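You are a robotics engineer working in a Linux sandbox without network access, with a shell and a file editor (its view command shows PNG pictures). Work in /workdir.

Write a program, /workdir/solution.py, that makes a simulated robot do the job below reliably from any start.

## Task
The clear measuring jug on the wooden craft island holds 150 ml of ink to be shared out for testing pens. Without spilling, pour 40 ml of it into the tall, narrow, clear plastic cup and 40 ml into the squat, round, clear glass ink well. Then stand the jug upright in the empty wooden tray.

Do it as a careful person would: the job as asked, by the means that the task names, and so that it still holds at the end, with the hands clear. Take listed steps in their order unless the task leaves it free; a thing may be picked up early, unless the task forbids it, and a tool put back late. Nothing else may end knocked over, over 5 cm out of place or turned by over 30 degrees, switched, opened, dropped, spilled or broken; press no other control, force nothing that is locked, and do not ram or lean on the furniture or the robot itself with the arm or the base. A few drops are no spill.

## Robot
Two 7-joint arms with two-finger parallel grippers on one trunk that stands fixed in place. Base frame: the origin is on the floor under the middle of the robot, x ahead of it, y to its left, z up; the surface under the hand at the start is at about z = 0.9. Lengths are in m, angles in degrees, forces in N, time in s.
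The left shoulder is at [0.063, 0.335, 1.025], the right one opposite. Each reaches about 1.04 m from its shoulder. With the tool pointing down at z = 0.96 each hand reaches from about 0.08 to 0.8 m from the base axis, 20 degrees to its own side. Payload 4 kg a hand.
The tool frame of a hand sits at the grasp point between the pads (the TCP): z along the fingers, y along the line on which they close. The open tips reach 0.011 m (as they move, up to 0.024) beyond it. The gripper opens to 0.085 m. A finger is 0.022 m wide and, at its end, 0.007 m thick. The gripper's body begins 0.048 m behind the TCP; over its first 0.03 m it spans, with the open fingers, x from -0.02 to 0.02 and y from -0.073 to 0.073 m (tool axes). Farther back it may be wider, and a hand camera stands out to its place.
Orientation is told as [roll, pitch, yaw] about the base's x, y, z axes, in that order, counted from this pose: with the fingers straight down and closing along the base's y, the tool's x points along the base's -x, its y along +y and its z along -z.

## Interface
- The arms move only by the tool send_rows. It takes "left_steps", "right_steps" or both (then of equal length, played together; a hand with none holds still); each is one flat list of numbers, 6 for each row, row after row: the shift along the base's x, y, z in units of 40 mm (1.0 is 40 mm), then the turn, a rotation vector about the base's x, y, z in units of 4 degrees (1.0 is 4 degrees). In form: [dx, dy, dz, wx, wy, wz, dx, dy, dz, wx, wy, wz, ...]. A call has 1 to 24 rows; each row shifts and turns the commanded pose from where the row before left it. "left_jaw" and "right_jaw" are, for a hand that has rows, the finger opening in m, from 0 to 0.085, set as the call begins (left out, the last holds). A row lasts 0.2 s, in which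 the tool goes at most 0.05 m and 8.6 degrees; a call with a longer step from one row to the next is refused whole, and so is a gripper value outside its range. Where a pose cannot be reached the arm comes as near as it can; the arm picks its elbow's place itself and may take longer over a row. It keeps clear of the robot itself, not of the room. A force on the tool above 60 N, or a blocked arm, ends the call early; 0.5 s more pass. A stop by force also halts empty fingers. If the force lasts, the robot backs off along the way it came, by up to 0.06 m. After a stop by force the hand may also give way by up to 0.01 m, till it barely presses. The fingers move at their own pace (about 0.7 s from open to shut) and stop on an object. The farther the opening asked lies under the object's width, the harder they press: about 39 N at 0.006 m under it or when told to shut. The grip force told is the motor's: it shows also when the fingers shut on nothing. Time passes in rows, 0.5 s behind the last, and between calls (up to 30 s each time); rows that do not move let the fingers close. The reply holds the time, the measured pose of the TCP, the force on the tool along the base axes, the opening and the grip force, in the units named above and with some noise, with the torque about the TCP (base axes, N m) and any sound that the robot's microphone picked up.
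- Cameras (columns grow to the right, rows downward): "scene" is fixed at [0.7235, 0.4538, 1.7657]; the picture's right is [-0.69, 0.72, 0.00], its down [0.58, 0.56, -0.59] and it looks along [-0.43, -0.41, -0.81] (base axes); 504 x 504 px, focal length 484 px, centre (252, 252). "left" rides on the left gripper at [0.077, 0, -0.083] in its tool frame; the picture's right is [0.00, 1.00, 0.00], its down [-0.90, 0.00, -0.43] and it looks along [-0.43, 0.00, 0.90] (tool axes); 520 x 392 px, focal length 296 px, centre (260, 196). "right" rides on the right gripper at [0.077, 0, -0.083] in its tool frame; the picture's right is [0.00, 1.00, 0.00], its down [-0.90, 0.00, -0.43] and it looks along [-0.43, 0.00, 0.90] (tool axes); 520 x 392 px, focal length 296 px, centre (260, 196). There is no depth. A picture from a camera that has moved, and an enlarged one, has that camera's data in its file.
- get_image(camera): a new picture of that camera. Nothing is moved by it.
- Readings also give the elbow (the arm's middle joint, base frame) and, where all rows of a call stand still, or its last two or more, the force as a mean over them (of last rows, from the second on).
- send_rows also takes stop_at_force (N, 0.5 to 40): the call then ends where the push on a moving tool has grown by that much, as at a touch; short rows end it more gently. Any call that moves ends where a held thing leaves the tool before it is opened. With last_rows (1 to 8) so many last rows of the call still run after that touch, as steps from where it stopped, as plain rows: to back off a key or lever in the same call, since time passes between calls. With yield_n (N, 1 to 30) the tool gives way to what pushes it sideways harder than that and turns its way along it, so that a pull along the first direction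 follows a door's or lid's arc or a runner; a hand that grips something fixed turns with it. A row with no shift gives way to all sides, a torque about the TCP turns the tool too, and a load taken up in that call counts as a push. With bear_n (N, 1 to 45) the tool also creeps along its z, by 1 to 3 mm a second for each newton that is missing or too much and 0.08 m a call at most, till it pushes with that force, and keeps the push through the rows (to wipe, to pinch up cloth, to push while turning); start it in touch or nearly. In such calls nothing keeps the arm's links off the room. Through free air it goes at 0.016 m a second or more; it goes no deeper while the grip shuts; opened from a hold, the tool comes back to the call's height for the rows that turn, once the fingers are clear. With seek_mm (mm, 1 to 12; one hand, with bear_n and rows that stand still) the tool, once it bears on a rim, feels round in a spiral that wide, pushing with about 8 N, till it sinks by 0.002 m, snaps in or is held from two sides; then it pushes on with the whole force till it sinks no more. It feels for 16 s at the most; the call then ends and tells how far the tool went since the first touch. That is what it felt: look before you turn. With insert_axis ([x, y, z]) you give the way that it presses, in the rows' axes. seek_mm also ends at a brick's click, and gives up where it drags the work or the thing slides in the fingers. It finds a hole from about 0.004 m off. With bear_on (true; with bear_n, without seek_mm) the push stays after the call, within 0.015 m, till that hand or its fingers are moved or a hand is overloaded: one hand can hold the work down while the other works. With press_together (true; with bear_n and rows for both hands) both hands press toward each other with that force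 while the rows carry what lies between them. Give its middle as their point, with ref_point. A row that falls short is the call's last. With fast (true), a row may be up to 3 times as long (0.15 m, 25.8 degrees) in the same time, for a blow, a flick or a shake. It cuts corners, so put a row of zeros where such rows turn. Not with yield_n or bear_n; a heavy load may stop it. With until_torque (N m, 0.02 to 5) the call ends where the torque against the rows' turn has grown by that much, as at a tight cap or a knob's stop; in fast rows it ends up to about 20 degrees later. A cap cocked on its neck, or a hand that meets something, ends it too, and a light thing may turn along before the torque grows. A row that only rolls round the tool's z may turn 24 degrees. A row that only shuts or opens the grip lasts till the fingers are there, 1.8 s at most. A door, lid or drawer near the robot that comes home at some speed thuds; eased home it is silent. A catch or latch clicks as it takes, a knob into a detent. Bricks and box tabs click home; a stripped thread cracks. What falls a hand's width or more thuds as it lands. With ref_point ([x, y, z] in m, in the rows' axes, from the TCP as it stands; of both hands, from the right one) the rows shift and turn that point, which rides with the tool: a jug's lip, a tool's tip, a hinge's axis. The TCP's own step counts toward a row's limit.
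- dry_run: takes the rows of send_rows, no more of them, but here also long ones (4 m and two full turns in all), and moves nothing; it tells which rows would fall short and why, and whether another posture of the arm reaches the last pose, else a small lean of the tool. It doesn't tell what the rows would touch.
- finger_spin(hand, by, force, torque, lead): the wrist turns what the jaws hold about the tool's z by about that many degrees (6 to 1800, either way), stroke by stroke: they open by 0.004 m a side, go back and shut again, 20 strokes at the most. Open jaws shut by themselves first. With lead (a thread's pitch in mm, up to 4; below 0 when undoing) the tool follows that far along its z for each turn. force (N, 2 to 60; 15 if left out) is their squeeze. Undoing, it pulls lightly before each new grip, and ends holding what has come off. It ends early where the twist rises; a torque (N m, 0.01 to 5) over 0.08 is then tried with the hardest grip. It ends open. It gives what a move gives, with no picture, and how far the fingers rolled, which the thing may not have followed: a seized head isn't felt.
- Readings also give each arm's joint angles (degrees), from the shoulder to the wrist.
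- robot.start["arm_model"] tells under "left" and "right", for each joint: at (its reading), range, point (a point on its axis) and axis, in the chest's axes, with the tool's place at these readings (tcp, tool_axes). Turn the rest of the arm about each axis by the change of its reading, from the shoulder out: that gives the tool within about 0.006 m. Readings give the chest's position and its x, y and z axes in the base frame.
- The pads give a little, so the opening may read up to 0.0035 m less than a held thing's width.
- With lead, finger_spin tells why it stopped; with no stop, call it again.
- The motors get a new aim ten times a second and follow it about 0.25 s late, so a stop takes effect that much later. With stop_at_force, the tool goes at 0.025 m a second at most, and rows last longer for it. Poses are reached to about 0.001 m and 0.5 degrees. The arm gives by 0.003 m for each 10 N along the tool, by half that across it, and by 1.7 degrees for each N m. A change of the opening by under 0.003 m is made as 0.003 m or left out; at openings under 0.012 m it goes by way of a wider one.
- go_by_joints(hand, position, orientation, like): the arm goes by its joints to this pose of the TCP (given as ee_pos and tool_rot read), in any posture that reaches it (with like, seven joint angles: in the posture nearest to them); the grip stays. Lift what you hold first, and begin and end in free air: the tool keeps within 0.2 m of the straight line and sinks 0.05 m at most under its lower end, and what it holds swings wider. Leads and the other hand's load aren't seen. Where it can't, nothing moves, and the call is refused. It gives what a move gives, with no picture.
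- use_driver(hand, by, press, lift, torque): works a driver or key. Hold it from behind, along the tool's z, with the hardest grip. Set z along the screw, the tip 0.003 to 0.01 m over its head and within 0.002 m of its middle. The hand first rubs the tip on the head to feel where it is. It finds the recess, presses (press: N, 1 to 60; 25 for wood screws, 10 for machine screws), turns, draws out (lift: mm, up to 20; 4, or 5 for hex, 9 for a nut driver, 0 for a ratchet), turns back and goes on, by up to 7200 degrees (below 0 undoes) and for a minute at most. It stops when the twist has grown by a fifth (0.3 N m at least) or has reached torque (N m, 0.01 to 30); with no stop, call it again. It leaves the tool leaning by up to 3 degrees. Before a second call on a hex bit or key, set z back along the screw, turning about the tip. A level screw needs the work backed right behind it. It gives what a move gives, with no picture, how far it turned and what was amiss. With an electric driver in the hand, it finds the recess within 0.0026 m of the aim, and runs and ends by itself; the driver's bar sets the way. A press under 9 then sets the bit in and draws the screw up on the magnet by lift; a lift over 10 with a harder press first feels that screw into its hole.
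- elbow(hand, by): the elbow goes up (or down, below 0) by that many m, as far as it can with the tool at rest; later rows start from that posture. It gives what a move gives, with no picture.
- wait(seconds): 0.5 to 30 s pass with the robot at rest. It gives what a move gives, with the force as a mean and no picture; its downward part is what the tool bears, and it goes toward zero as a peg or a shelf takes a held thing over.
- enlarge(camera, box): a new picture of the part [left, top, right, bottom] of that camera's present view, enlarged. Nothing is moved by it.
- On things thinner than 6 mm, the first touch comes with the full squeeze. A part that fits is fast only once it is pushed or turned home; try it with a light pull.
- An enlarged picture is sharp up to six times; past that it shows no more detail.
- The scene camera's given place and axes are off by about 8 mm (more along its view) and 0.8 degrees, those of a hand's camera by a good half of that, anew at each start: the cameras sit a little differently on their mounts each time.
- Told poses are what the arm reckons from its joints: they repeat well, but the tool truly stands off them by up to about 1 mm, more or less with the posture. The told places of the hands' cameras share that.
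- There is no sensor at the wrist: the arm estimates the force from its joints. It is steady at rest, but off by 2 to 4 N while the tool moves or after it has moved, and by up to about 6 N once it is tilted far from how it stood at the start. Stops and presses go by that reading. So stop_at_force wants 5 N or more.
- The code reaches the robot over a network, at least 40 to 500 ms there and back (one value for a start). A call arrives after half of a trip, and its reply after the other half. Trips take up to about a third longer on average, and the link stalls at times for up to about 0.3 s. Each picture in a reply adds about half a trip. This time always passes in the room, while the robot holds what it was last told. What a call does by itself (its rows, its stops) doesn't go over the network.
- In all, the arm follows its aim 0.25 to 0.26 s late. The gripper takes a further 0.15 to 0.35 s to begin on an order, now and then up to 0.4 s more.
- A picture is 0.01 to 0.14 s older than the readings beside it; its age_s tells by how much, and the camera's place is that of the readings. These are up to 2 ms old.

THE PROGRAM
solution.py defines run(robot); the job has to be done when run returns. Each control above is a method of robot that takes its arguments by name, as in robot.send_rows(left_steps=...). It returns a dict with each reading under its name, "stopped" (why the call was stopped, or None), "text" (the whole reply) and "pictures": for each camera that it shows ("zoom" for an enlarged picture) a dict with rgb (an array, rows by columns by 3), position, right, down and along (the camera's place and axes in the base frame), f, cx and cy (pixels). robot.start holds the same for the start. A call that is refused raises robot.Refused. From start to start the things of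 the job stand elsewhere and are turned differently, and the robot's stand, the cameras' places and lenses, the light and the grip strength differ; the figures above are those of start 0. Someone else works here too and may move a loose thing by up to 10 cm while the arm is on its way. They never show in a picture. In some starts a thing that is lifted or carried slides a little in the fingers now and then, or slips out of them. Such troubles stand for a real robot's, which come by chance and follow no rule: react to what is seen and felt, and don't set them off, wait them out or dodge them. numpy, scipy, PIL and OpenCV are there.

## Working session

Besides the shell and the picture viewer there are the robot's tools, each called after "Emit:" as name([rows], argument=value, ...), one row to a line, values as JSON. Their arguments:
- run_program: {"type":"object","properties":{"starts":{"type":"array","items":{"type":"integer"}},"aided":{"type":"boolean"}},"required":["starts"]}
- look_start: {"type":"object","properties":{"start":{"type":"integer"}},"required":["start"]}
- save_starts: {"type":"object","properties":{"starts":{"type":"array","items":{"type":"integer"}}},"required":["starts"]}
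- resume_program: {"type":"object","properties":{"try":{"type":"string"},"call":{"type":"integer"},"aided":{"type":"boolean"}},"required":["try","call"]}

Start 0 reads:
time_s: 0.0
left_ee_pos: [0.3353, 0.1697, 1.2277]
left_tool_rot: [0.0, 0.0, 0.0]
left_ft_force: [0.0, 0.0, 0.0]
left_torque: [0.0, 0.0, 0.0]
left_grip_width: 0.0853
left_grip_force: 0.1
left_joint angles: [29.6, 2.5, -0.4, 70.5, 0.0, 107.0, 150.1]
left_elbow: [0.0782, 0.326, 1.4452]
right_ee_pos: [0.366, -0.0895, 1.1961]
right_tool_rot: [-0.1, 0.0, -0.1]
right_ft_force: [0.0, 0.0, 0.0]
right_torque: [0.0, 0.0, 0.0]
right_grip_width: 0.0853
right_grip_force: 0.0
right_joint angles: [37.1, 11.4, -1.3, 66.1, 0.3, 102.5, 141.7]
right_elbow: [0.129, -0.2838, 1.437]
chest position: [-0.0, 0.0001, 1.0249]
chest axes: [[1.0, 0.0, 0.0], [0.0, 1.0, 0.0], [0.0, 0.0, 1.0]]
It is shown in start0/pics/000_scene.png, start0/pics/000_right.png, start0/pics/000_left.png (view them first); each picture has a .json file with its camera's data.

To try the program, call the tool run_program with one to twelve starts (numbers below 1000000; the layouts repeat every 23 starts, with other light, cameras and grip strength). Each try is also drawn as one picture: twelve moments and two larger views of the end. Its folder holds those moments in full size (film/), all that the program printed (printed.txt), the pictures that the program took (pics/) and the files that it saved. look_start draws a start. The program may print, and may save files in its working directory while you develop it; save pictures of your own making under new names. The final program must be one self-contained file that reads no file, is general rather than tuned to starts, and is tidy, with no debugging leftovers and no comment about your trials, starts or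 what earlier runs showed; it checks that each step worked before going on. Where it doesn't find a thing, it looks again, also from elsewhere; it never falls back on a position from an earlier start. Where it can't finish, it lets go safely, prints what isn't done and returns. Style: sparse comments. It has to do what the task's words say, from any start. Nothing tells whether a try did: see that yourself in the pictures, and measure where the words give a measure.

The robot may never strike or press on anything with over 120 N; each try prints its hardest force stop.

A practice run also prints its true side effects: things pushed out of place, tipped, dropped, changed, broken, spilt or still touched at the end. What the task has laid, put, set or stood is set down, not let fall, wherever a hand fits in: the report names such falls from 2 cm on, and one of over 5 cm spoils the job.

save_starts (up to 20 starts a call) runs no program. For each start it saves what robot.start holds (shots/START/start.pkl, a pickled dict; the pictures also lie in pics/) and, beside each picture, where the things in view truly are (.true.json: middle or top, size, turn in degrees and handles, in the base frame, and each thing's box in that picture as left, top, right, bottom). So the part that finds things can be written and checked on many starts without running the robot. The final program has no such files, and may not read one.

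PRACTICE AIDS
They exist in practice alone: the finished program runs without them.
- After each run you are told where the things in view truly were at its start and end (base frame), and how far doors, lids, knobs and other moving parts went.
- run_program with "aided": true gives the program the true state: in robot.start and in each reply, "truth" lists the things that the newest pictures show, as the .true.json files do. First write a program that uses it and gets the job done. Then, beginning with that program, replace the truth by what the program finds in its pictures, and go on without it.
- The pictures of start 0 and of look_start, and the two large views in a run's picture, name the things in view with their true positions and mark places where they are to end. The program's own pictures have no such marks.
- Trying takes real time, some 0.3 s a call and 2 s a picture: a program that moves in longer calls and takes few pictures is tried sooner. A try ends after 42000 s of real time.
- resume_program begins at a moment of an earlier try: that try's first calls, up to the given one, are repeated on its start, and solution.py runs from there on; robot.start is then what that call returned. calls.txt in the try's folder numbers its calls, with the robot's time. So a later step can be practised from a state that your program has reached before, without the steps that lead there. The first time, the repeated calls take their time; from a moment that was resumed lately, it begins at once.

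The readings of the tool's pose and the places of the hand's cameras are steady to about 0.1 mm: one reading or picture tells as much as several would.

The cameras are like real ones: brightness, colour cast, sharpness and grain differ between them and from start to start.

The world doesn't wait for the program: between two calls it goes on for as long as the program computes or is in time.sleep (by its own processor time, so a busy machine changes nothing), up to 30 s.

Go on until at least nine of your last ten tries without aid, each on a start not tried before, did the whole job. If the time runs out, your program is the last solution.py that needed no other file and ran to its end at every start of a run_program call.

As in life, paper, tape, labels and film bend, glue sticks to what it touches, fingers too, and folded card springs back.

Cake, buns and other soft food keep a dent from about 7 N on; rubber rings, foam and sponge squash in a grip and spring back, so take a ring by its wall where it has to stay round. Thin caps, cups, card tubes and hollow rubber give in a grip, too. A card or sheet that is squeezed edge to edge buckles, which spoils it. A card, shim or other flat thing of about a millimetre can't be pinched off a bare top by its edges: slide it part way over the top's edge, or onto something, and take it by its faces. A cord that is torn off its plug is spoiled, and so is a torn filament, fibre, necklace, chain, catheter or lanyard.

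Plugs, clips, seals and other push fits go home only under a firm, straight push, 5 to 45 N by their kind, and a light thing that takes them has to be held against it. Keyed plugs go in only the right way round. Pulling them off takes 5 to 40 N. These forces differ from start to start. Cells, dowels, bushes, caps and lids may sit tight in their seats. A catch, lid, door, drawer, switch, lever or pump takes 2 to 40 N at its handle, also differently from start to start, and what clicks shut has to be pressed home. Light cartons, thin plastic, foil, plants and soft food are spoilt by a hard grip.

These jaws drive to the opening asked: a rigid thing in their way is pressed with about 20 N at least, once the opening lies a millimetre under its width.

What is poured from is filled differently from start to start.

```bash
cd /workdir; ls -laR . | head -50; cat start0/pics/*.json; nproc; free -g; python3 -V
```

```text
.:
total 16
drwxr-xr-x  4 agent agent 4096 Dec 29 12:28 .
drwxr-xr-x 22 root  root  4096 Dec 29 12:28 ..
drwxr-xr-x  2 agent agent 4096 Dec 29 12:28 pics
drwxr-xr-x  3 agent agent 4096 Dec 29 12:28 start0

./pics:
total 8
drwxr-xr-x 2 agent agent 4096 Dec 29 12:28 .
drwxr-xr-x 4 agent agent 4096 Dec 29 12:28 ..

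./start0:
total 12
drwxr-xr-x 3 agent agent 4096 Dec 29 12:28 .
drwxr-xr-x 4 agent agent 4096 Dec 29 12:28 ..
drwxr-xr-x 2 agent agent 4096 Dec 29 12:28 pics

./start0/pics:
total 1036
drwxr-xr-x 2 agent agent   4096 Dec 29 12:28 .
drwxr-xr-x 3 agent agent   4096 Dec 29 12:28 ..
-rw-r--r-- 1 agent agent    194 Jan  1  1970 000_left.json
-rw-r--r-- 1 agent agent 278358 Jan  1  1970 000_left.png
-rw-r--r-- 1 agent agent    196 Jan  1  1970 000_right.json
-rw-r--r-- 1 agent agent 317892 Jan  1  1970 000_right.png
-rw-r--r-- 1 agent agent    198 Jan  1  1970 000_scene.json
-rw-r--r-- 1 agent agent 441225 Jan  1  1970 000_scene.png
{"position": [0.2586, 0.1703, 1.3104], "right": [-0.0, 1.0, -0.0027], "down": [0.9029, 0.0012, 0.4299], "along": [0.4299, -0.0024, -0.9029], "f": 295.5, "cx": 260.0, "cy": 196.0, "age_s": 0.105}{"position": [0.2894, -0.0895, 1.2797], "right": [0.0007, 1.0, -0.0039], "down": [0.9028, 0.001, 0.4301], "along": [0.4301, -0.0038, -0.9028], "f": 295.5, "cx": 260.0, "cy": 196.0, "age_s": 0.097}{"position": [0.7235, 0.4538, 1.7657], "right": [-0.6906, 0.7232, 0.0], "down": [0.5831, 0.5568, -0.5916], "along": [-0.4278, -0.4085, -0.8063], "f": 484.3, "cx": 252.0, "cy": 252.0, "age_s": 0.095}2
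               total        used        free      shared  buff/cache   available
Mem:               3           0           3           0           0           3
Swap:              0           0           0
Python 3.13.15
```

View /workdir/start0/pics/000_scene.png

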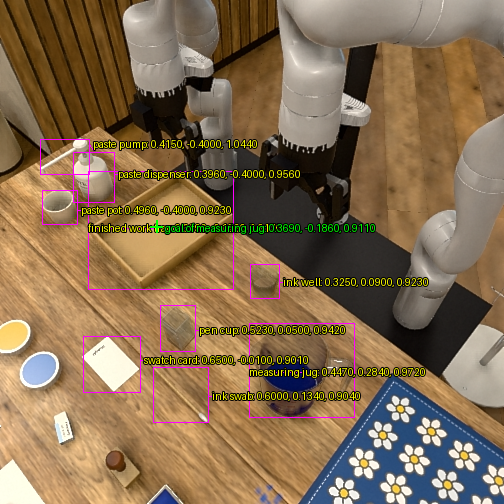

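View /workdir/start0/pics/000_right.png

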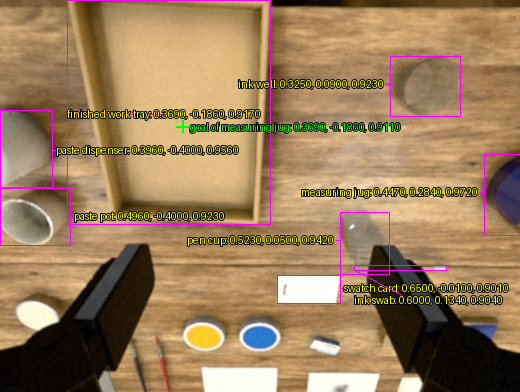

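View /workdir/start0/pics/000_left.png

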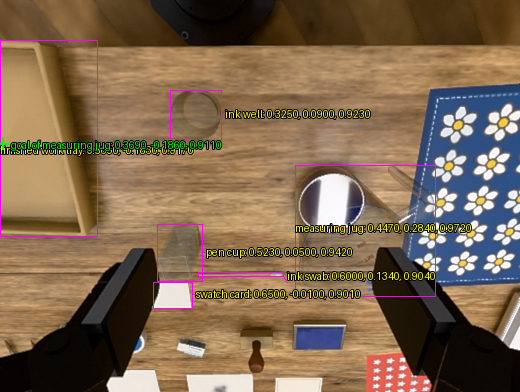

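Emit:
save_starts(starts=[0,1,2,3,4,5,6,7,8,9,10,11])

```text
shots/0: start.pkl, pics/000_scene.true.json, pics/000_right.true.json, pics/000_left.true.json
shots/1: start.pkl, pics/000_scene.true.json, pics/000_right.true.json, pics/000_left.true.json
shots/2: start.pkl, pics/000_scene.true.json, pics/000_right.true.json, pics/000_left.true.json
shots/3: start.pkl, pics/000_scene.true.json, pics/000_right.true.json, pics/000_left.true.json
shots/4: start.pkl, pics/000_scene.true.json, pics/000_right.true.json, pics/000_left.true.json
shots/5: start.pkl, pics/000_scene.true.json, pics/000_right.true.json, pics/000_left.true.json
shots/6: start.pkl, pics/000_scene.true.json, pics/000_right.true.json, pics/000_left.true.json
shots/7: start.pkl, pics/000_scene.true.json, pics/000_right.true.json, pics/000_left.true.json
shots/8: start.pkl, pics/000_scene.true.json, pics/000_right.true.json, pics/000_left.true.json
shots/9: start.pkl, pics/000_scene.true.json, pics/000_right.true.json, pics/000_left.true.json
shots/10: start.pkl, pics/000_scene.true.json, pics/000_right.true.json, pics/000_left.true.json
shots/11: start.pkl, pics/000_scene.true.json, pics/000_right.true.json, pics/000_left.true.json
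```

Emit:
save_starts(starts=[12,13,14,15,16,17,18,19,20,21,22])

```text
shots/12: start.pkl, pics/000_scene.true.json, pics/000_right.true.json, pics/000_left.true.json
shots/13: start.pkl, pics/000_scene.true.json, pics/000_right.true.json, pics/000_left.true.json
shots/14: start.pkl, pics/000_scene.true.json, pics/000_right.true.json, pics/000_left.true.json
shots/15: start.pkl, pics/000_scene.true.json, pics/000_right.true.json, pics/000_left.true.json
shots/16: start.pkl, pics/000_scene.true.json, pics/000_right.true.json, pics/000_left.true.json
shots/17: start.pkl, pics/000_scene.true.json, pics/000_right.true.json, pics/000_left.true.json
shots/18: start.pkl, pics/000_scene.true.json, pics/000_right.true.json, pics/000_left.true.json
shots/19: start.pkl, pics/000_scene.true.json, pics/000_right.true.json, pics/000_left.true.json
shots/20: start.pkl, pics/000_scene.true.json, pics/000_right.true.json, pics/000_left.true.json
shots/21: start.pkl, pics/000_scene.true.json, pics/000_right.true.json, pics/000_left.true.json
shots/22: start.pkl, pics/000_scene.true.json, pics/000_right.true.json, pics/000_left.true.json
```

```bash
cd /workdir; ls -R shots/0; cat shots/0/pics/000_scene.true.json; echo; python3 -c "
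import pickle
d=pickle.load(open('shots/0/start.pkl','rb'))
for k,v in d.items():
    if k=='pictures':
        for c,p in v.items(): print(c,{a:(b if a!='rgb' else b.shape) for a,b in p.items()})
    else: print(k,repr(v))
"; pip list 2>/dev/null
```

```text
shots/0:
pics
start.pkl

shots/0/pics:
000_left.json
000_left.png
000_left.true.json
000_right.json
000_right.png
000_right.true.json
000_scene.json
000_scene.png
000_scene.true.json
{"time_s": 0.0, "things": [{"name": "measuring jug", "centre": [0.447, 0.284, 0.972], "size": [0.173, 0.12, 0.145], "yaw": 126.0, "tilt": 0, "foot_top_z": [0.9, 1.045], "handles": [[0.4, 0.349, 0.98]], "box": [249, 323, 354, 417]}, {"name": "pen cup", "centre": [0.523, 0.05, 0.942], "size": [0.04, 0.04, 0.085], "yaw": 6.0, "tilt": 0, "foot_top_z": [0.9, 0.985], "box": [160, 305, 195, 351]}, {"name": "ink well", "centre": [0.325, 0.09, 0.923], "size": [0.06, 0.058, 0.045], "yaw": 130.0, "tilt": 0, "foot_top_z": [0.9, 0.945], "box": [250, 264, 279, 298]}, {"name": "finished work tray", "centre": [0.369, -0.186, 0.917], "size": [0.26, 0.2, 0.035], "yaw": -3.0, "tilt": 0, "foot_top_z": [0.9, 0.935], "box": [88, 171, 233, 289]}, {"name": "paste pump", "centre": [0.415, -0.4, 1.044], "handles": [[0.396, -0.4, 1.056]], "moves": "slides", "axis": [0.0, 0.0, -1.0], "now": -0.0, "shut_open": [0.0, 0.013], "box": [40, 139, 89, 174]}, {"name": "paste dispenser", "centre": [0.396, -0.4, 0.956], "size": [0.076, 0.076, 0.112], "yaw": 90.0, "tilt": 0, "foot_top_z": [0.9, 1.012], "box": [73, 152, 114, 202]}, {"name": "swatch card", "centre": [0.65, -0.01, 0.901], "size": [0.06, 0.1, 0.002], "yaw": 0.0, "tilt": 0, "foot_top_z": [0.9, 0.902], "box": [83, 336, 140, 392]}, {"name": "ink swab", "centre": [0.6, 0.134, 0.904], "size": [0.147, 0.006, 0.008], "yaw":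 90.0, "tilt": 0, "foot_top_z": [0.9, 0.908], "box": [153, 367, 208, 422]}, {"name": "paste pot", "centre": [0.496, -0.4, 0.923], "size": [0.07, 0.068, 0.045], "yaw": 0.0, "tilt": 0, "foot_top_z": [0.9, 0.945], "box": [42, 190, 77, 224]}]}
stopped None
text 'time_s: 0.0\nleft_ee_pos: [0.3353, 0.1697, 1.2277]\nleft_tool_rot: [0.0, 0.0, 0.0]\nleft_ft_force: [0.0, 0.0, 0.0]\nleft_torque: [0.0, 0.0, 0.0]\nleft_grip_width: 0.0853\nleft_grip_force: 0.1\nleft_joint angles: [29.6, 2.5, -0.4, 70.5, 0.0, 107.0, 150.1]\nleft_elbow: [0.0782, 0.326, 1.4452]\nright_ee_pos: [0.366, -0.0895, 1.1961]\nright_tool_rot: [-0.1, 0.0, -0.1]\nright_ft_force: [0.0, 0.0, 0.0]\nright_torque: [0.0, 0.0, 0.0]\nright_grip_width: 0.0853\nright_grip_force: 0.0\nright_joint angles: [37.1, 11.4, -1.3, 66.1, 0.3, 102.5, 141.7]\nright_elbow: [0.129, -0.2838, 1.437]\nchest position: [-0.0, 0.0001, 1.0249]\nchest axes: [[1.0, 0.0, 0.0], [0.0, 1.0, 0.0], [0.0, 0.0, 1.0]]'
time_s 0.0
left_ee_pos [0.3353, 0.1697, 1.2277]
left_tool_rot [0.0, 0.0, 0.0]
left_ft_force [0.0, 0.0, 0.0]
left_torque [0.0, 0.0, 0.0]
left_grip_width 0.0853
left_grip_force 0.1
left_joint angles [29.6, 2.5, -0.4, 70.5, 0.0, 107.0, 150.1]
left_elbow [0.0782, 0.326, 1.4452]
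right_ee_pos [0.366, -0.0895, 1.1961]
right_tool_rot [-0.1, 0.0, -0.1]
right_ft_force [0.0, 0.0, 0.0]
right_torque [0.0, 0.0, 0.0]
right_grip_width 0.0853
right_grip_force 0.0
right_joint angles [37.1, 11.4, -1.3, 66.1, 0.3, 102.5, 141.7]
right_elbow [0.129, -0.2838, 1.437]
chest position [-0.0, 0.0001, 1.0249]
chest axes [[1.0, 0.0, 0.0], [0.0, 1.0, 0.0], [0.0, 0.0, 1.0]]
scene {'position': array([0.7235, 0.4538, 1.7657]), 'right': array([-0.6906,  0.7232,  0.    ]), 'down': array([ 0.5831,  0.5568, -0.5916]), 'along': array([-0.4278, -0.4085, -0.8063]), 'f': 484.3, 'cx': 252.0, 'cy': 252.0, 'age_s': 0.095, 'rgb': (504, 504, 3)}
right {'position': array([ 0.2894, -0.0895,  1.2797]), 'right': array([ 7.0e-04,  1.0e+00, -3.9e-03]), 'down': array([0.9028, 0.001 , 0.4301]), 'along': array([ 0.4301, -0.0038, -0.9028]), 'f': 295.5, 'cx': 260.0, 'cy': 196.0, 'age_s': 0.097, 'rgb': (392, 520, 3)}
left {'position': array([0.2586, 0.1703, 1.3104]), 'right': array([-0.    ,  1.    , -0.0027]), 'down': array([0.9029, 0.0012, 0.4299]), 'along': array([ 0.4299, -0.0024, -0.9029]), 'f': 295.5, 'cx': 260.0, 'cy': 196.0, 'age_s': 0.105, 'rgb': (392, 520, 3)}
arm_model {'left': {'at': [29.56, 2.46, -0.4, 70.53, -0.01, 106.99, 150.08], 'range': [[-175.0, 175.0], [-126.0, 126.0], [-175.0, 175.0], [2.0, 145.0], [-175.0, 175.0], [-117.0, 117.0], [-175.0, 175.0]], 'point': [[0.06, 0.33, -0.1284], [0.0627, 0.3347, 0.0], [0.0737, 0.3358, 0.2102], [0.0783, 0.3258, 0.4204], [0.2479, 0.2207, 0.4813], [0.3355, 0.17, 0.5123], [0.3354, 0.1698, 0.3448]], 'axis': [[0.0, 0.0, -1.0], [0.4934, 0.8698, 0.0], [0.0374, -0.0212, 0.9991], [0.4994, 0.8664, -0.0003], [0.8286, -0.4774, 0.2924], [0.4994, 0.8664, -0.0004], [-0.0001, -0.0004, -1.0]], 'slides': [False, False, False, False, False, False, False], 'tcp':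 [0.3354, 0.1697, 0.2028], 'tool_axes': [[-1.0, 0.0007, 0.0001], [0.0007, 1.0, -0.0004], [-0.0001, -0.0004, -1.0]]}, 'right': {'at': [37.09, 11.37, -1.27, 66.13, 0.32, 102.54, 141.65], 'range': [[-175.0, 175.0], [-126.0, 126.0], [-175.0, 175.0], [2.0, 145.0], [-175.0, 175.0], [-117.0, 117.0], [-175.0, 175.0]], 'point': [[0.06, -0.33, -0.1284], [0.0632, -0.3343, 0.0], [0.1002, -0.3144, 0.2063], [0.1293, -0.2844, 0.4125], [0.2851, -0.1533, 0.4577], [0.3661, -0.0891, 0.4807], [0.3661, -0.0892, 0.3132]], 'axis': [[0.0, 0.0, 1.0], [-0.603, 0.7977, 0.0], [-0.1572, -0.1188, -0.9804], [-0.6202, 0.7844, 0.0044], [-0.7664, -0.6048, -0.2166], [-0.6193, 0.7852, -0.0011], [-0.0002, 0.0012, 1.0]], 'slides': [False, False, False, False, False, False, False], 'tcp': [0.3661, -0.0894, 0.1712], 'tool_axes': [[-1.0, 0.0014, -0.0002], [0.0014, 1.0, -0.0012], [0.0002, -0.0012, -1.0]]}}
```

```bash
cd /workdir; python3 -c "
import json,pickle,numpy as np
for s in range(23):
    T={}
    for c in ['scene','left','right']:
        for t in json.load(open(f'shots/{s}/pics/000_{c}.true.json'))['things']:
            T.setdefault(t['name'],t).setdefault('cams',[]).append(c[0])
    d=pickle.load(open(f'shots/{s}/start.pkl','rb'))
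    print(s,'L',d['left_ee_pos'],'R',d['right_ee_pos'],'scene',d['pictures']['scene']['position'],d['pictures']['scene']['f'],d['pictures']['left']['f'], d['chest position'])
    for n in ['measuring jug','pen cup','ink well','finished work tray']:
        t=T.get(n)
        print('   ',n,t and (t['centre'],t['size'],t['yaw'],t['foot_top_z'],t.get('handles'),t['cams']))
    print('    others',[(n,t['centre'][:2]) for n,t in T.items() if n not in ['measuring jug','pen cup','ink well','finished work tray']])
"; python3 -c "
import cv2,scipy,numpy,PIL;print(cv2.__version__,scipy.__version__,numpy.__version__,PIL.__version__)
import importlib
for m in ['torch','sklearn','matplotlib','numba','mujoco','skimage','jax']:
    try: importlib.import_module(m);print(m,'ok')
    except Exception as e: print(m,'no')
"; which gcc g++ cc
```

```text
0 L [0.3353, 0.1697, 1.2277] R [0.366, -0.0895, 1.1961] scene [0.7235 0.4538 1.7657] 484.3 295.5 [-0.0, 0.0001, 1.0249]
    measuring jug ([0.447, 0.284, 0.972], [0.173, 0.12, 0.145], 126.0, [0.9, 1.045], [[0.4, 0.349, 0.98]], ['s', 'l', 'r'])
    pen cup ([0.523, 0.05, 0.942], [0.04, 0.04, 0.085], 6.0, [0.9, 0.985], None, ['s', 'l', 'r'])
    ink well ([0.325, 0.09, 0.923], [0.06, 0.058, 0.045], 130.0, [0.9, 0.945], None, ['s', 'l', 'r'])
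    finished work tray ([0.369, -0.186, 0.917], [0.26, 0.2, 0.035], -3.0, [0.9, 0.935], None, ['s', 'l', 'r'])
    others [('paste pump', [0.415, -0.4]), ('paste dispenser', [0.396, -0.4]), ('swatch card', [0.65, -0.01]), ('ink swab', [0.6, 0.134]), ('paste pot', [0.496, -0.4])]
1 L [0.3395, 0.1636, 1.2319] R [0.3528, -0.1312, 1.2266] scene [0.7145 0.5747 1.7164] 495.7 295.5 [0.0001, 0.0, 1.0249]
    measuring jug ([0.593, 0.257, 0.972], [0.173, 0.12, 0.145], -85.0, [0.9, 1.045], [[0.601, 0.177, 0.98]], ['s', 'l', 'r'])
    pen cup ([0.387, 0.183, 0.942], [0.04, 0.04, 0.085], -120.0, [0.9, 0.985], None, ['s', 'l', 'r'])
    ink well ([0.573, -0.069, 0.923], [0.06, 0.058, 0.045], -24.0, [0.9, 0.945], None, ['s', 'l', 'r'])
    finished work tray ([0.484, -0.22, 0.917], [0.26, 0.2, 0.035], 0.0, [0.9, 0.935], None, ['s', 'l', 'r'])
    others [('paste pump', [0.503, -0.4]), ('paste dispenser', [0.484, -0.4])]
2 L [0.342, 0.1572, 1.1961] R [0.3521, -0.1323, 1.2359] scene [ 1.1147 -0.4419  2.0273] 638.2 295.5 [-0.0, 0.0, 1.0247]
    measuring jug ([0.491, 0.344, 0.972], [0.173, 0.12, 0.145], -84.0, [0.9, 1.045], [[0.5, 0.265, 0.98]], ['s', 'l', 'r'])
    pen cup ([0.324, -0.164, 0.942], [0.04, 0.04, 0.085], -149.0, [0.9, 0.985], None, ['s', 'l', 'r'])
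    ink well ([0.377, 0.07, 0.923], [0.06, 0.058, 0.045], 2.0, [0.9, 0.945], None, ['s', 'l', 'r'])
    finished work tray ([0.48, -0.307, 0.917], [0.26, 0.2, 0.035], 0.0, [0.9, 0.935], None, ['s', 'l', 'r'])
    others [('ink swab', [0.65, 0.184]), ('paste pump', [0.499, -0.487])]
3 L [0.3498, 0.1386, 1.1963] R [0.3335, -0.1744, 1.1957] scene [0.5823 0.6395 1.712 ] 487.4 295.5 [0.0, -0.0001, 1.0248]
    measuring jug ([0.452, 0.29, 0.972], [0.173, 0.12, 0.145], -137.0, [0.9, 1.045], [[0.394, 0.235, 0.98]], ['s', 'l', 'r'])
    pen cup ([0.424, 0.073, 0.942], [0.04, 0.04, 0.085], -96.0, [0.9, 0.985], None, ['s', 'l', 'r'])
    ink well ([0.631, -0.134, 0.923], [0.06, 0.058, 0.045], -28.0, [0.9, 0.945], None, ['s', 'l', 'r'])
    finished work tray ([0.53, -0.34, 0.917], [0.26, 0.2, 0.035], 0.0, [0.9, 0.935], None, ['s', 'l', 'r'])
    others [('paste pump', [0.549, -0.52])]
4 L [0.2669, 0.613, 1.1956] R [0.3638, -0.0957, 1.1956] scene [ 0.869  -0.0756  1.8943] 495.6 295.5 [-0.0, -0.0, 1.0248]
    measuring jug ([0.514, 0.24, 0.972], [0.173, 0.12, 0.145], -164.0, [0.9, 1.045], [[0.437, 0.217, 0.98]], ['s', 'l', 'r'])
    pen cup ([0.36, 0.182, 0.942], [0.04, 0.04, 0.085], -48.0, [0.9, 0.985], None, ['s', 'l', 'r'])
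    ink well ([0.533, 0.078, 0.923], [0.06, 0.058, 0.045], 112.0, [0.9, 0.945], None, ['s', 'l', 'r'])
    finished work tray ([0.454, -0.15, 0.917], [0.26, 0.2, 0.035], 138.0, [0.9, 0.935], None, ['s', 'l', 'r'])
    others [('paste pump', [0.499, -0.363]), ('paste dispenser', [0.48, -0.363]), ('wrapping cloth', [0.51, 0.57]), ('cordless iron heat dial', [0.465, 0.93]), ('paste pot', [0.58, -0.363])]
5 L [0.3291, 0.1821, 1.2378] R [0.3442, -0.1523, 1.1957] scene [ 1.0665 -0.2264  1.6738] 486.0 295.5 [0.0, -0.0001, 1.0248]
    measuring jug ([0.571, 0.282, 0.972], [0.173, 0.12, 0.145], 24.0, [0.9, 1.045], [[0.645, 0.315, 0.98]], ['s', 'l', 'r'])
    pen cup ([0.453, 0.078, 0.942], [0.04, 0.04, 0.085], 53.0, [0.9, 0.985], None, ['s', 'l', 'r'])
    ink well ([0.45, -0.01, 0.923], [0.06, 0.058, 0.045], 59.0, [0.9, 0.945], None, ['s', 'l', 'r'])
    finished work tray ([0.544, -0.215, 0.917], [0.26, 0.2, 0.035], -175.0, [0.9, 0.935], None, ['s', 'l', 'r'])
    others [('paste pump', [0.549, -0.437]), ('paste dispenser', [0.53, -0.437])]
6 L [0.288, 0.2417, 1.2366] R [0.3694, -0.0675, 1.1964] scene [0.7421 0.9114 1.8154] 692.4 295.5 [0.0001, -0.0002, 1.0248]
    measuring jug ([0.416, 0.281, 0.972], [0.173, 0.12, 0.145], 17.0, [0.9, 1.045], [[0.493, 0.305, 0.98]], ['s', 'l', 'r'])
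    pen cup ([0.535, 0.158, 0.942], [0.04, 0.04, 0.085], 176.0, [0.9, 0.985], None, ['s', 'l', 'r'])
    ink well ([0.427, 0.127, 0.923], [0.06, 0.058, 0.045], -173.0, [0.9, 0.945], None, ['s', 'l', 'r'])
    finished work tray ([0.445, -0.083, 0.917], [0.26, 0.2, 0.035], -109.0, [0.9, 0.935], None, ['s', 'l', 'r'])
    others [('paste pump', [0.421, -0.4]), ('paste dispenser', [0.402, -0.4]), ('swatch card', [0.7, -0.01])]
7 L [0.3186, 0.1995, 1.1962] R [0.352, -0.1317, 1.1962] scene [1.0163 0.373  1.6293] 603.6 295.5 [0.0, -0.0001, 1.0248]
    measuring jug ([0.517, 0.251, 0.972], [0.173, 0.12, 0.145], 121.0, [0.9, 1.045], [[0.475, 0.32, 0.98]], ['s', 'l', 'r'])
    pen cup ([0.449, 0.044, 0.942], [0.04, 0.04, 0.085], -160.0, [0.9, 0.985], None, ['s', 'l', 'r'])
    ink well ([0.597, 0.088, 0.923], [0.06, 0.058, 0.045], -72.0, [0.9, 0.945], None, ['s', 'l', 'r'])
    finished work tray ([0.528, -0.176, 0.917], [0.26, 0.2, 0.035], -48.0, [0.9, 0.935], None, ['s', 'l', 'r'])
    others [('paste pump', [0.52, -0.4]), ('paste dispenser', [0.501, -0.4])]
8 L [0.3452, 0.3028, 1.2244] R [0.4568, -0.0562, 1.1962] scene [0.779  0.5959 1.5902] 559.5 295.5 [0.0, -0.0002, 1.0246]
    measuring jug ([0.503, 0.285, 0.972], [0.173, 0.12, 0.145], 89.0, [0.9, 1.045], [[0.505, 0.365, 0.98]], ['s', 'l', 'r'])
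    pen cup ([0.406, 0.109, 0.942], [0.04, 0.04, 0.085], 153.0, [0.9, 0.985], None, ['s', 'l', 'r'])
    ink well ([0.526, 0.129, 0.923], [0.06, 0.058, 0.045], -138.0, [0.9, 0.945], None, ['s', 'l', 'r'])
    finished work tray ([0.387, -0.098, 0.917], [0.26, 0.2, 0.035], 160.0, [0.9, 0.935], None, ['s', 'l', 'r'])
    others [('paste pump', [0.449, -0.36]), ('swatch card', [0.65, -0.01]), ('ink swab', [0.6, 0.134]), ('paste dispenser', [0.43, -0.36]), ('blue paint cake', [0.75, -0.09]), ('paste pot', [0.53, -0.36]), ('yellow paint cake', [0.75, -0.19]), ('wrapping cloth', [0.46, 0.57]), ('art eraser', [0.78, 0.03])]
9 L [0.2882, 0.5963, 1.2324] R [0.3681, -0.077, 1.1965] scene [ 0.9257 -0.3184  1.8547] 525.9 295.5 [0.0, 0.0, 1.0247]
    measuring jug ([0.587, 0.308, 0.972], [0.173, 0.12, 0.145], 179.0, [0.9, 1.045], [[0.507, 0.31, 0.98]], ['s', 'l', 'r'])
    pen cup ([0.575, 0.015, 0.942], [0.04, 0.04, 0.085], 102.0, [0.9, 0.985], None, ['s', 'l', 'r'])
    ink well ([0.572, 0.152, 0.923], [0.06, 0.058, 0.045], 42.0, [0.9, 0.945], None, ['s', 'l', 'r'])
    finished work tray ([0.543, -0.213, 0.917], [0.26, 0.2, 0.035], 168.0, [0.9, 0.935], None, ['s', 'l', 'r'])
    others [('paste pump', [0.498, -0.4]), ('paste dispenser', [0.479, -0.4]), ('wrapping cloth', [0.56, 0.57])]
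10 L [0.3732, 0.0489, 1.2334] R [0.3202, -0.197, 1.2217] scene [0.7069 0.3153 1.7843] 498.7 295.5 [0.0001, 0.0, 1.0249]
    measuring jug ([0.413, 0.205, 0.972], [0.173, 0.12, 0.145], -78.0, [0.9, 1.045], [[0.429, 0.126, 0.98]], ['s', 'l', 'r'])
    pen cup ([0.486, -0.152, 0.942], [0.04, 0.04, 0.085], 167.0, [0.9, 0.985], None, ['s', 'l', 'r'])
    ink well ([0.343, -0.081, 0.923], [0.06, 0.058, 0.045], 93.0, [0.9, 0.945], None, ['s', 'l', 'r'])
    finished work tray ([0.43, -0.305, 0.917], [0.26, 0.2, 0.035], 0.0, [0.9, 0.935], None, ['s', 'l', 'r'])
    others [('paste pump', [0.449, -0.485]), ('ink swab', [0.6, 0.084]), ('paste dispenser', [0.43, -0.485]), ('swatch card', [0.65, -0.06])]
11 L [0.3528, 0.1325, 1.1961] R [0.3461, -0.1469, 1.2217] scene [ 0.8938 -0.0784  1.7621] 517.0 295.5 [-0.0, -0.0001, 1.0249]
    measuring jug ([0.449, 0.201, 0.972], [0.173, 0.12, 0.145], -150.0, [0.9, 1.045], [[0.379, 0.161, 0.98]], ['s', 'l', 'r'])
    pen cup ([0.288, -0.033, 0.942], [0.04, 0.04, 0.085], 144.0, [0.9, 0.985], None, ['s', 'l', 'r'])
    ink well ([0.453, -0.056, 0.923], [0.06, 0.058, 0.045], -21.0, [0.9, 0.945], None, ['s', 'l', 'r'])
    finished work tray ([0.465, -0.261, 0.917], [0.26, 0.2, 0.035], 7.0, [0.9, 0.935], None, ['s', 'l', 'r'])
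    others [('ink swab', [0.6, 0.084]), ('paste dispenser', [0.367, -0.45]), ('paste pot', [0.467, -0.45])]
12 L [0.3511, 0.1348, 1.1961] R [0.3533, -0.1298, 1.2346] scene [ 0.9485 -0.0765  1.7951] 484.1 295.5 [-0.0, 0.0001, 1.0248]
    measuring jug ([0.493, 0.234, 0.972], [0.173, 0.12, 0.145], 124.0, [0.9, 1.045], [[0.448, 0.301, 0.98]], ['s', 'l', 'r'])
    pen cup ([0.586, 0.076, 0.942], [0.04, 0.04, 0.085], -16.0, [0.9, 0.985], None, ['s', 'l', 'r'])
    ink well ([0.398, -0.036, 0.923], [0.06, 0.058, 0.045], -133.0, [0.9, 0.945], None, ['s', 'l', 'r'])
    finished work tray ([0.461, -0.275, 0.917], [0.26, 0.2, 0.035], -85.0, [0.9, 0.935], None, ['s', 'l', 'r'])
    others [('paste pump', [0.549, -0.471])]
13 L [0.3477, 0.1442, 1.2341] R [0.3365, -0.1681, 1.1957] scene [ 1.1048 -0.2312  1.6108] 486.8 295.5 [-0.0001, 0.0002, 1.0248]
    measuring jug ([0.537, 0.186, 0.972], [0.173, 0.12, 0.145], 13.0, [0.9, 1.045], [[0.616, 0.204, 0.98]], ['s', 'l', 'r'])
    pen cup ([0.447, 0.054, 0.942], [0.04, 0.04, 0.085], -29.0, [0.9, 0.985], None, ['s', 'l', 'r'])
    ink well ([0.576, -0.136, 0.923], [0.06, 0.058, 0.045], 67.0, [0.9, 0.945], None, ['s', 'l', 'r'])
    finished work tray ([0.521, -0.318, 0.917], [0.26, 0.2, 0.035], -180.0, [0.9, 0.935], None, ['s', 'l', 'r'])
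    others [('paste dispenser', [0.48, -0.496])]
14 L [0.3851, 0.2512, 1.1958] R [0.4565, -0.0543, 1.196] scene [1.1892 0.0439 1.9749] 692.4 295.5 [-0.0001, 0.0001, 1.0248]
    measuring jug ([0.404, 0.3, 0.972], [0.173, 0.12, 0.145], -171.0, [0.9, 1.045], [[0.324, 0.287, 0.98]], ['s', 'l', 'r'])
    pen cup ([0.493, 0.167, 0.942], [0.04, 0.04, 0.085], 47.0, [0.9, 0.985], None, ['s', 'l', 'r'])
    ink well ([0.556, 0.042, 0.923], [0.06, 0.058, 0.045], -133.0, [0.9, 0.945], None, ['s', 'l', 'r'])
    finished work tray ([0.39, -0.149, 0.917], [0.26, 0.2, 0.035], -5.0, [0.9, 0.935], None, ['s', 'l', 'r'])
    others [('paste pump', [0.395, -0.35]), ('swatch card', [0.65, 0.04]), ('ink swab', [0.6, 0.184]), ('paste dispenser', [0.376, -0.35]), ('paste pot', [0.476, -0.35]), ('blue paint cake', [0.75, -0.04]), ('yellow paint cake', [0.75, -0.14])]
15 L [0.3532, 0.129, 1.1962] R [0.3426, -0.1561, 1.1963] scene [ 0.7699 -0.5178  1.7152] 592.5 295.5 [-0.0, -0.0002, 1.0248]
    measuring jug ([0.418, 0.211, 0.972], [0.173, 0.12, 0.145], 11.0, [0.9, 1.045], [[0.497, 0.226, 0.98]], ['s', 'l', 'r'])
    pen cup ([0.477, 0.092, 0.942], [0.04, 0.04, 0.085], -108.0, [0.9, 0.985], None, ['s', 'l', 'r'])
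    ink well ([0.596, -0.061, 0.923], [0.06, 0.058, 0.045], 143.0, [0.9, 0.945], None, ['s', 'l', 'r'])
    finished work tray ([0.401, -0.236, 0.917], [0.26, 0.2, 0.035], -100.0, [0.9, 0.935], None, ['s', 'l', 'r'])
    others [('paste pump', [0.476, -0.45]), ('paste dispenser', [0.457, -0.45]), ('ink swab', [0.65, 0.084])]
16 L [0.3213, 0.196, 1.1961] R [0.3615, -0.1044, 1.1959] scene [ 0.8857 -0.3341  1.677 ] 463.5 295.5 [0.0, -0.0, 1.0247]
    measuring jug ([0.492, 0.275, 0.972], [0.173, 0.12, 0.145], -97.0, [0.9, 1.045], [[0.482, 0.195, 0.98]], ['s', 'l', 'r'])
    pen cup ([0.275, 0.001, 0.942], [0.04, 0.04, 0.085], 70.0, [0.9, 0.985], None, ['s', 'l', 'r'])
    ink well ([0.368, 0.105, 0.923], [0.06, 0.058, 0.045], 100.0, [0.9, 0.945], None, ['s', 'l', 'r'])
    finished work tray ([0.369, -0.22, 0.917], [0.26, 0.2, 0.035], 0.0, [0.9, 0.935], None, ['s', 'l', 'r'])
    others [('paste pump', [0.388, -0.4]), ('paste dispenser', [0.369, -0.4]), ('ink swab', [0.6, 0.134]), ('paste pot', [0.469, -0.4]), ('swatch card', [0.65, -0.01])]
17 L [0.3316, 0.1775, 1.2274] R [0.3557, -0.1214, 1.1962] scene [ 0.8313 -0.1918  1.7902] 544.7 295.5 [0.0, 0.0, 1.0246]
    measuring jug ([0.508, 0.142, 0.972], [0.173, 0.12, 0.145], 140.0, [0.9, 1.045], [[0.446, 0.194, 0.98]], ['s', 'l', 'r'])
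    pen cup ([0.48, -0.001, 0.942], [0.04, 0.04, 0.085], -95.0, [0.9, 0.985], None, ['s', 'l', 'r'])
    ink well ([0.33, 0.121, 0.923], [0.06, 0.058, 0.045], 67.0, [0.9, 0.945], None, ['s', 'l', 'r'])
    finished work tray ([0.42, -0.22, 0.917], [0.26, 0.2, 0.035], 0.0, [0.9, 0.935], None, ['s', 'l', 'r'])
    others [('paste pump', [0.439, -0.4]), ('paste dispenser', [0.42, -0.4]), ('paste pot', [0.52, -0.4])]
18 L [0.3719, 0.2704, 1.1959] R [0.3595, -0.1109, 1.2227] scene [0.9149 0.0124 1.733 ] 544.1 295.5 [-0.0001, -0.0001, 1.0249]
    measuring jug ([0.446, 0.232, 0.972], [0.173, 0.12, 0.145], 149.0, [0.9, 1.045], [[0.377, 0.273, 0.98]], ['s', 'l', 'r'])
    pen cup ([0.625, 0.18, 0.942], [0.04, 0.04, 0.085], 97.0, [0.9, 0.985], None, ['s', 'l', 'r'])
    ink well ([0.377, -0.001, 0.923], [0.06, 0.058, 0.045], -121.0, [0.9, 0.945], None, ['s', 'l', 'r'])
    finished work tray ([0.554, -0.121, 0.917], [0.26, 0.2, 0.035], 100.0, [0.9, 0.935], None, ['s', 'l', 'r'])
    others [('paste pump', [0.549, -0.361]), ('paste dispenser', [0.53, -0.361])]
19 L [0.317, 0.2033, 1.1958] R [0.3583, -0.1172, 1.1957] scene [ 0.9504 -0.1395  1.6675] 528.7 295.5 [0.0, -0.0, 1.0249]
    measuring jug ([0.385, 0.212, 0.972], [0.173, 0.12, 0.145], -36.0, [0.9, 1.045], [[0.449, 0.165, 0.98]], ['s', 'l', 'r'])
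    pen cup ([0.331, 0.051, 0.942], [0.04, 0.04, 0.085], -107.0, [0.9, 0.985], None, ['s', 'l', 'r'])
    ink well ([0.557, 0.066, 0.923], [0.06, 0.058, 0.045], 106.0, [0.9, 0.945], None, ['s', 'l', 'r'])
    finished work tray ([0.477, -0.17, 0.917], [0.26, 0.2, 0.035], 28.0, [0.9, 0.935], None, ['s', 'l', 'r'])
    others [('ink swab', [0.65, 0.134])]
20 L [0.3161, 0.2036, 1.2317] R [0.3682, -0.0788, 1.1961] scene [ 0.7714 -0.3494  1.6733] 533.0 295.5 [0.0, -0.0, 1.0248]
    measuring jug ([0.399, 0.254, 0.972], [0.173, 0.12, 0.145], 109.0, [0.9, 1.045], [[0.373, 0.33, 0.98]], ['s', 'l', 'r'])
    pen cup ([0.35, 0.045, 0.942], [0.04, 0.04, 0.085], -149.0, [0.9, 0.985], None, ['s', 'l', 'r'])
    ink well ([0.435, 0.034, 0.923], [0.06, 0.058, 0.045], -28.0, [0.9, 0.945], None, ['s', 'l', 'r'])
    finished work tray ([0.415, -0.17, 0.917], [0.26, 0.2, 0.035], 0.0, [0.9, 0.935], None, ['s', 'l', 'r'])
    others [('paste pump', [0.434, -0.35]), ('paste dispenser', [0.415, -0.35]), ('paste pot', [0.515, -0.35])]
21 L [0.3539, 0.1283, 1.1963] R [0.3196, -0.1986, 1.196] scene [0.7997 0.3617 1.6626] 600.0 295.5 [0.0, -0.0002, 1.0249]
    measuring jug ([0.401, 0.13, 0.972], [0.173, 0.12, 0.145], 163.0, [0.9, 1.045], [[0.324, 0.154, 0.98]], ['s', 'l', 'r'])
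    pen cup ([0.569, 0.058, 0.942], [0.04, 0.04, 0.085], -158.0, [0.9, 0.985], None, ['s', 'l', 'r'])
    ink well ([0.569, -0.067, 0.923], [0.06, 0.058, 0.045], 53.0, [0.9, 0.945], None, ['s', 'l', 'r'])
    finished work tray ([0.417, -0.285, 0.917], [0.26, 0.2, 0.035], -175.0, [0.9, 0.935], None, ['s', 'l', 'r'])
    others [('paste pump', [0.45, -0.45]), ('paste dispenser', [0.431, -0.45]), ('ink swab', [0.65, 0.084]), ('paste pot', [0.531, -0.45])]
22 L [0.3446, 0.1516, 1.2249] R [0.3629, -0.0965, 1.1958] scene [ 0.9011 -0.1828  1.7444] 496.9 295.5 [-0.0001, 0.0, 1.0249]
    measuring jug ([0.472, 0.193, 0.972], [0.173, 0.12, 0.145], -107.0, [0.9, 1.045], [[0.448, 0.116, 0.98]], ['s', 'l', 'r'])
    pen cup ([0.292, 0.084, 0.942], [0.04, 0.04, 0.085], -178.0, [0.9, 0.985], None, ['s', 'l', 'r'])
    ink well ([0.455, 0.017, 0.923], [0.06, 0.058, 0.045], 165.0, [0.9, 0.945], None, ['s', 'l', 'r'])
    finished work tray ([0.418, -0.231, 0.917], [0.26, 0.2, 0.035], -111.0, [0.9, 0.935], None, ['s', 'l', 'r'])
    others [('ink swab', [0.6, 0.134]), ('swatch card', [0.65, -0.01]), ('paste dispenser', [0.43, -0.446])]
4.12.0 1.16.1 2.3.5 12.3.0
torch no
sklearn no
matplotlib no
numba no
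mujoco ok
skimage no
jax nowhich: no gcc in (/usr/local/sbin:/usr/local/bin:/usr/sbin:/usr/bin:/sbin:/bin)
which: no g++ in (/usr/local/sbin:/usr/local/bin:/usr/sbin:/usr/bin:/sbin:/bin)
which: no cc in (/usr/local/sbin:/usr/local/bin:/usr/sbin:/usr/bin:/sbin:/bin)
```

```bash
cd /workdir; mkdir -p tmp; python3 -c "
from PIL import Image
for k in range(2):
    im=Image.new('RGB',(504*4,504*3))
    for i in range(12):
        s=k*12+i
        if s<23: im.paste(Image.open(f'shots/{s}/pics/000_scene.png'),(504*(i%4),504*(i//4)))
    im.save(f'tmp/scenes{k}.png')
"
```

```text
(no output)
```

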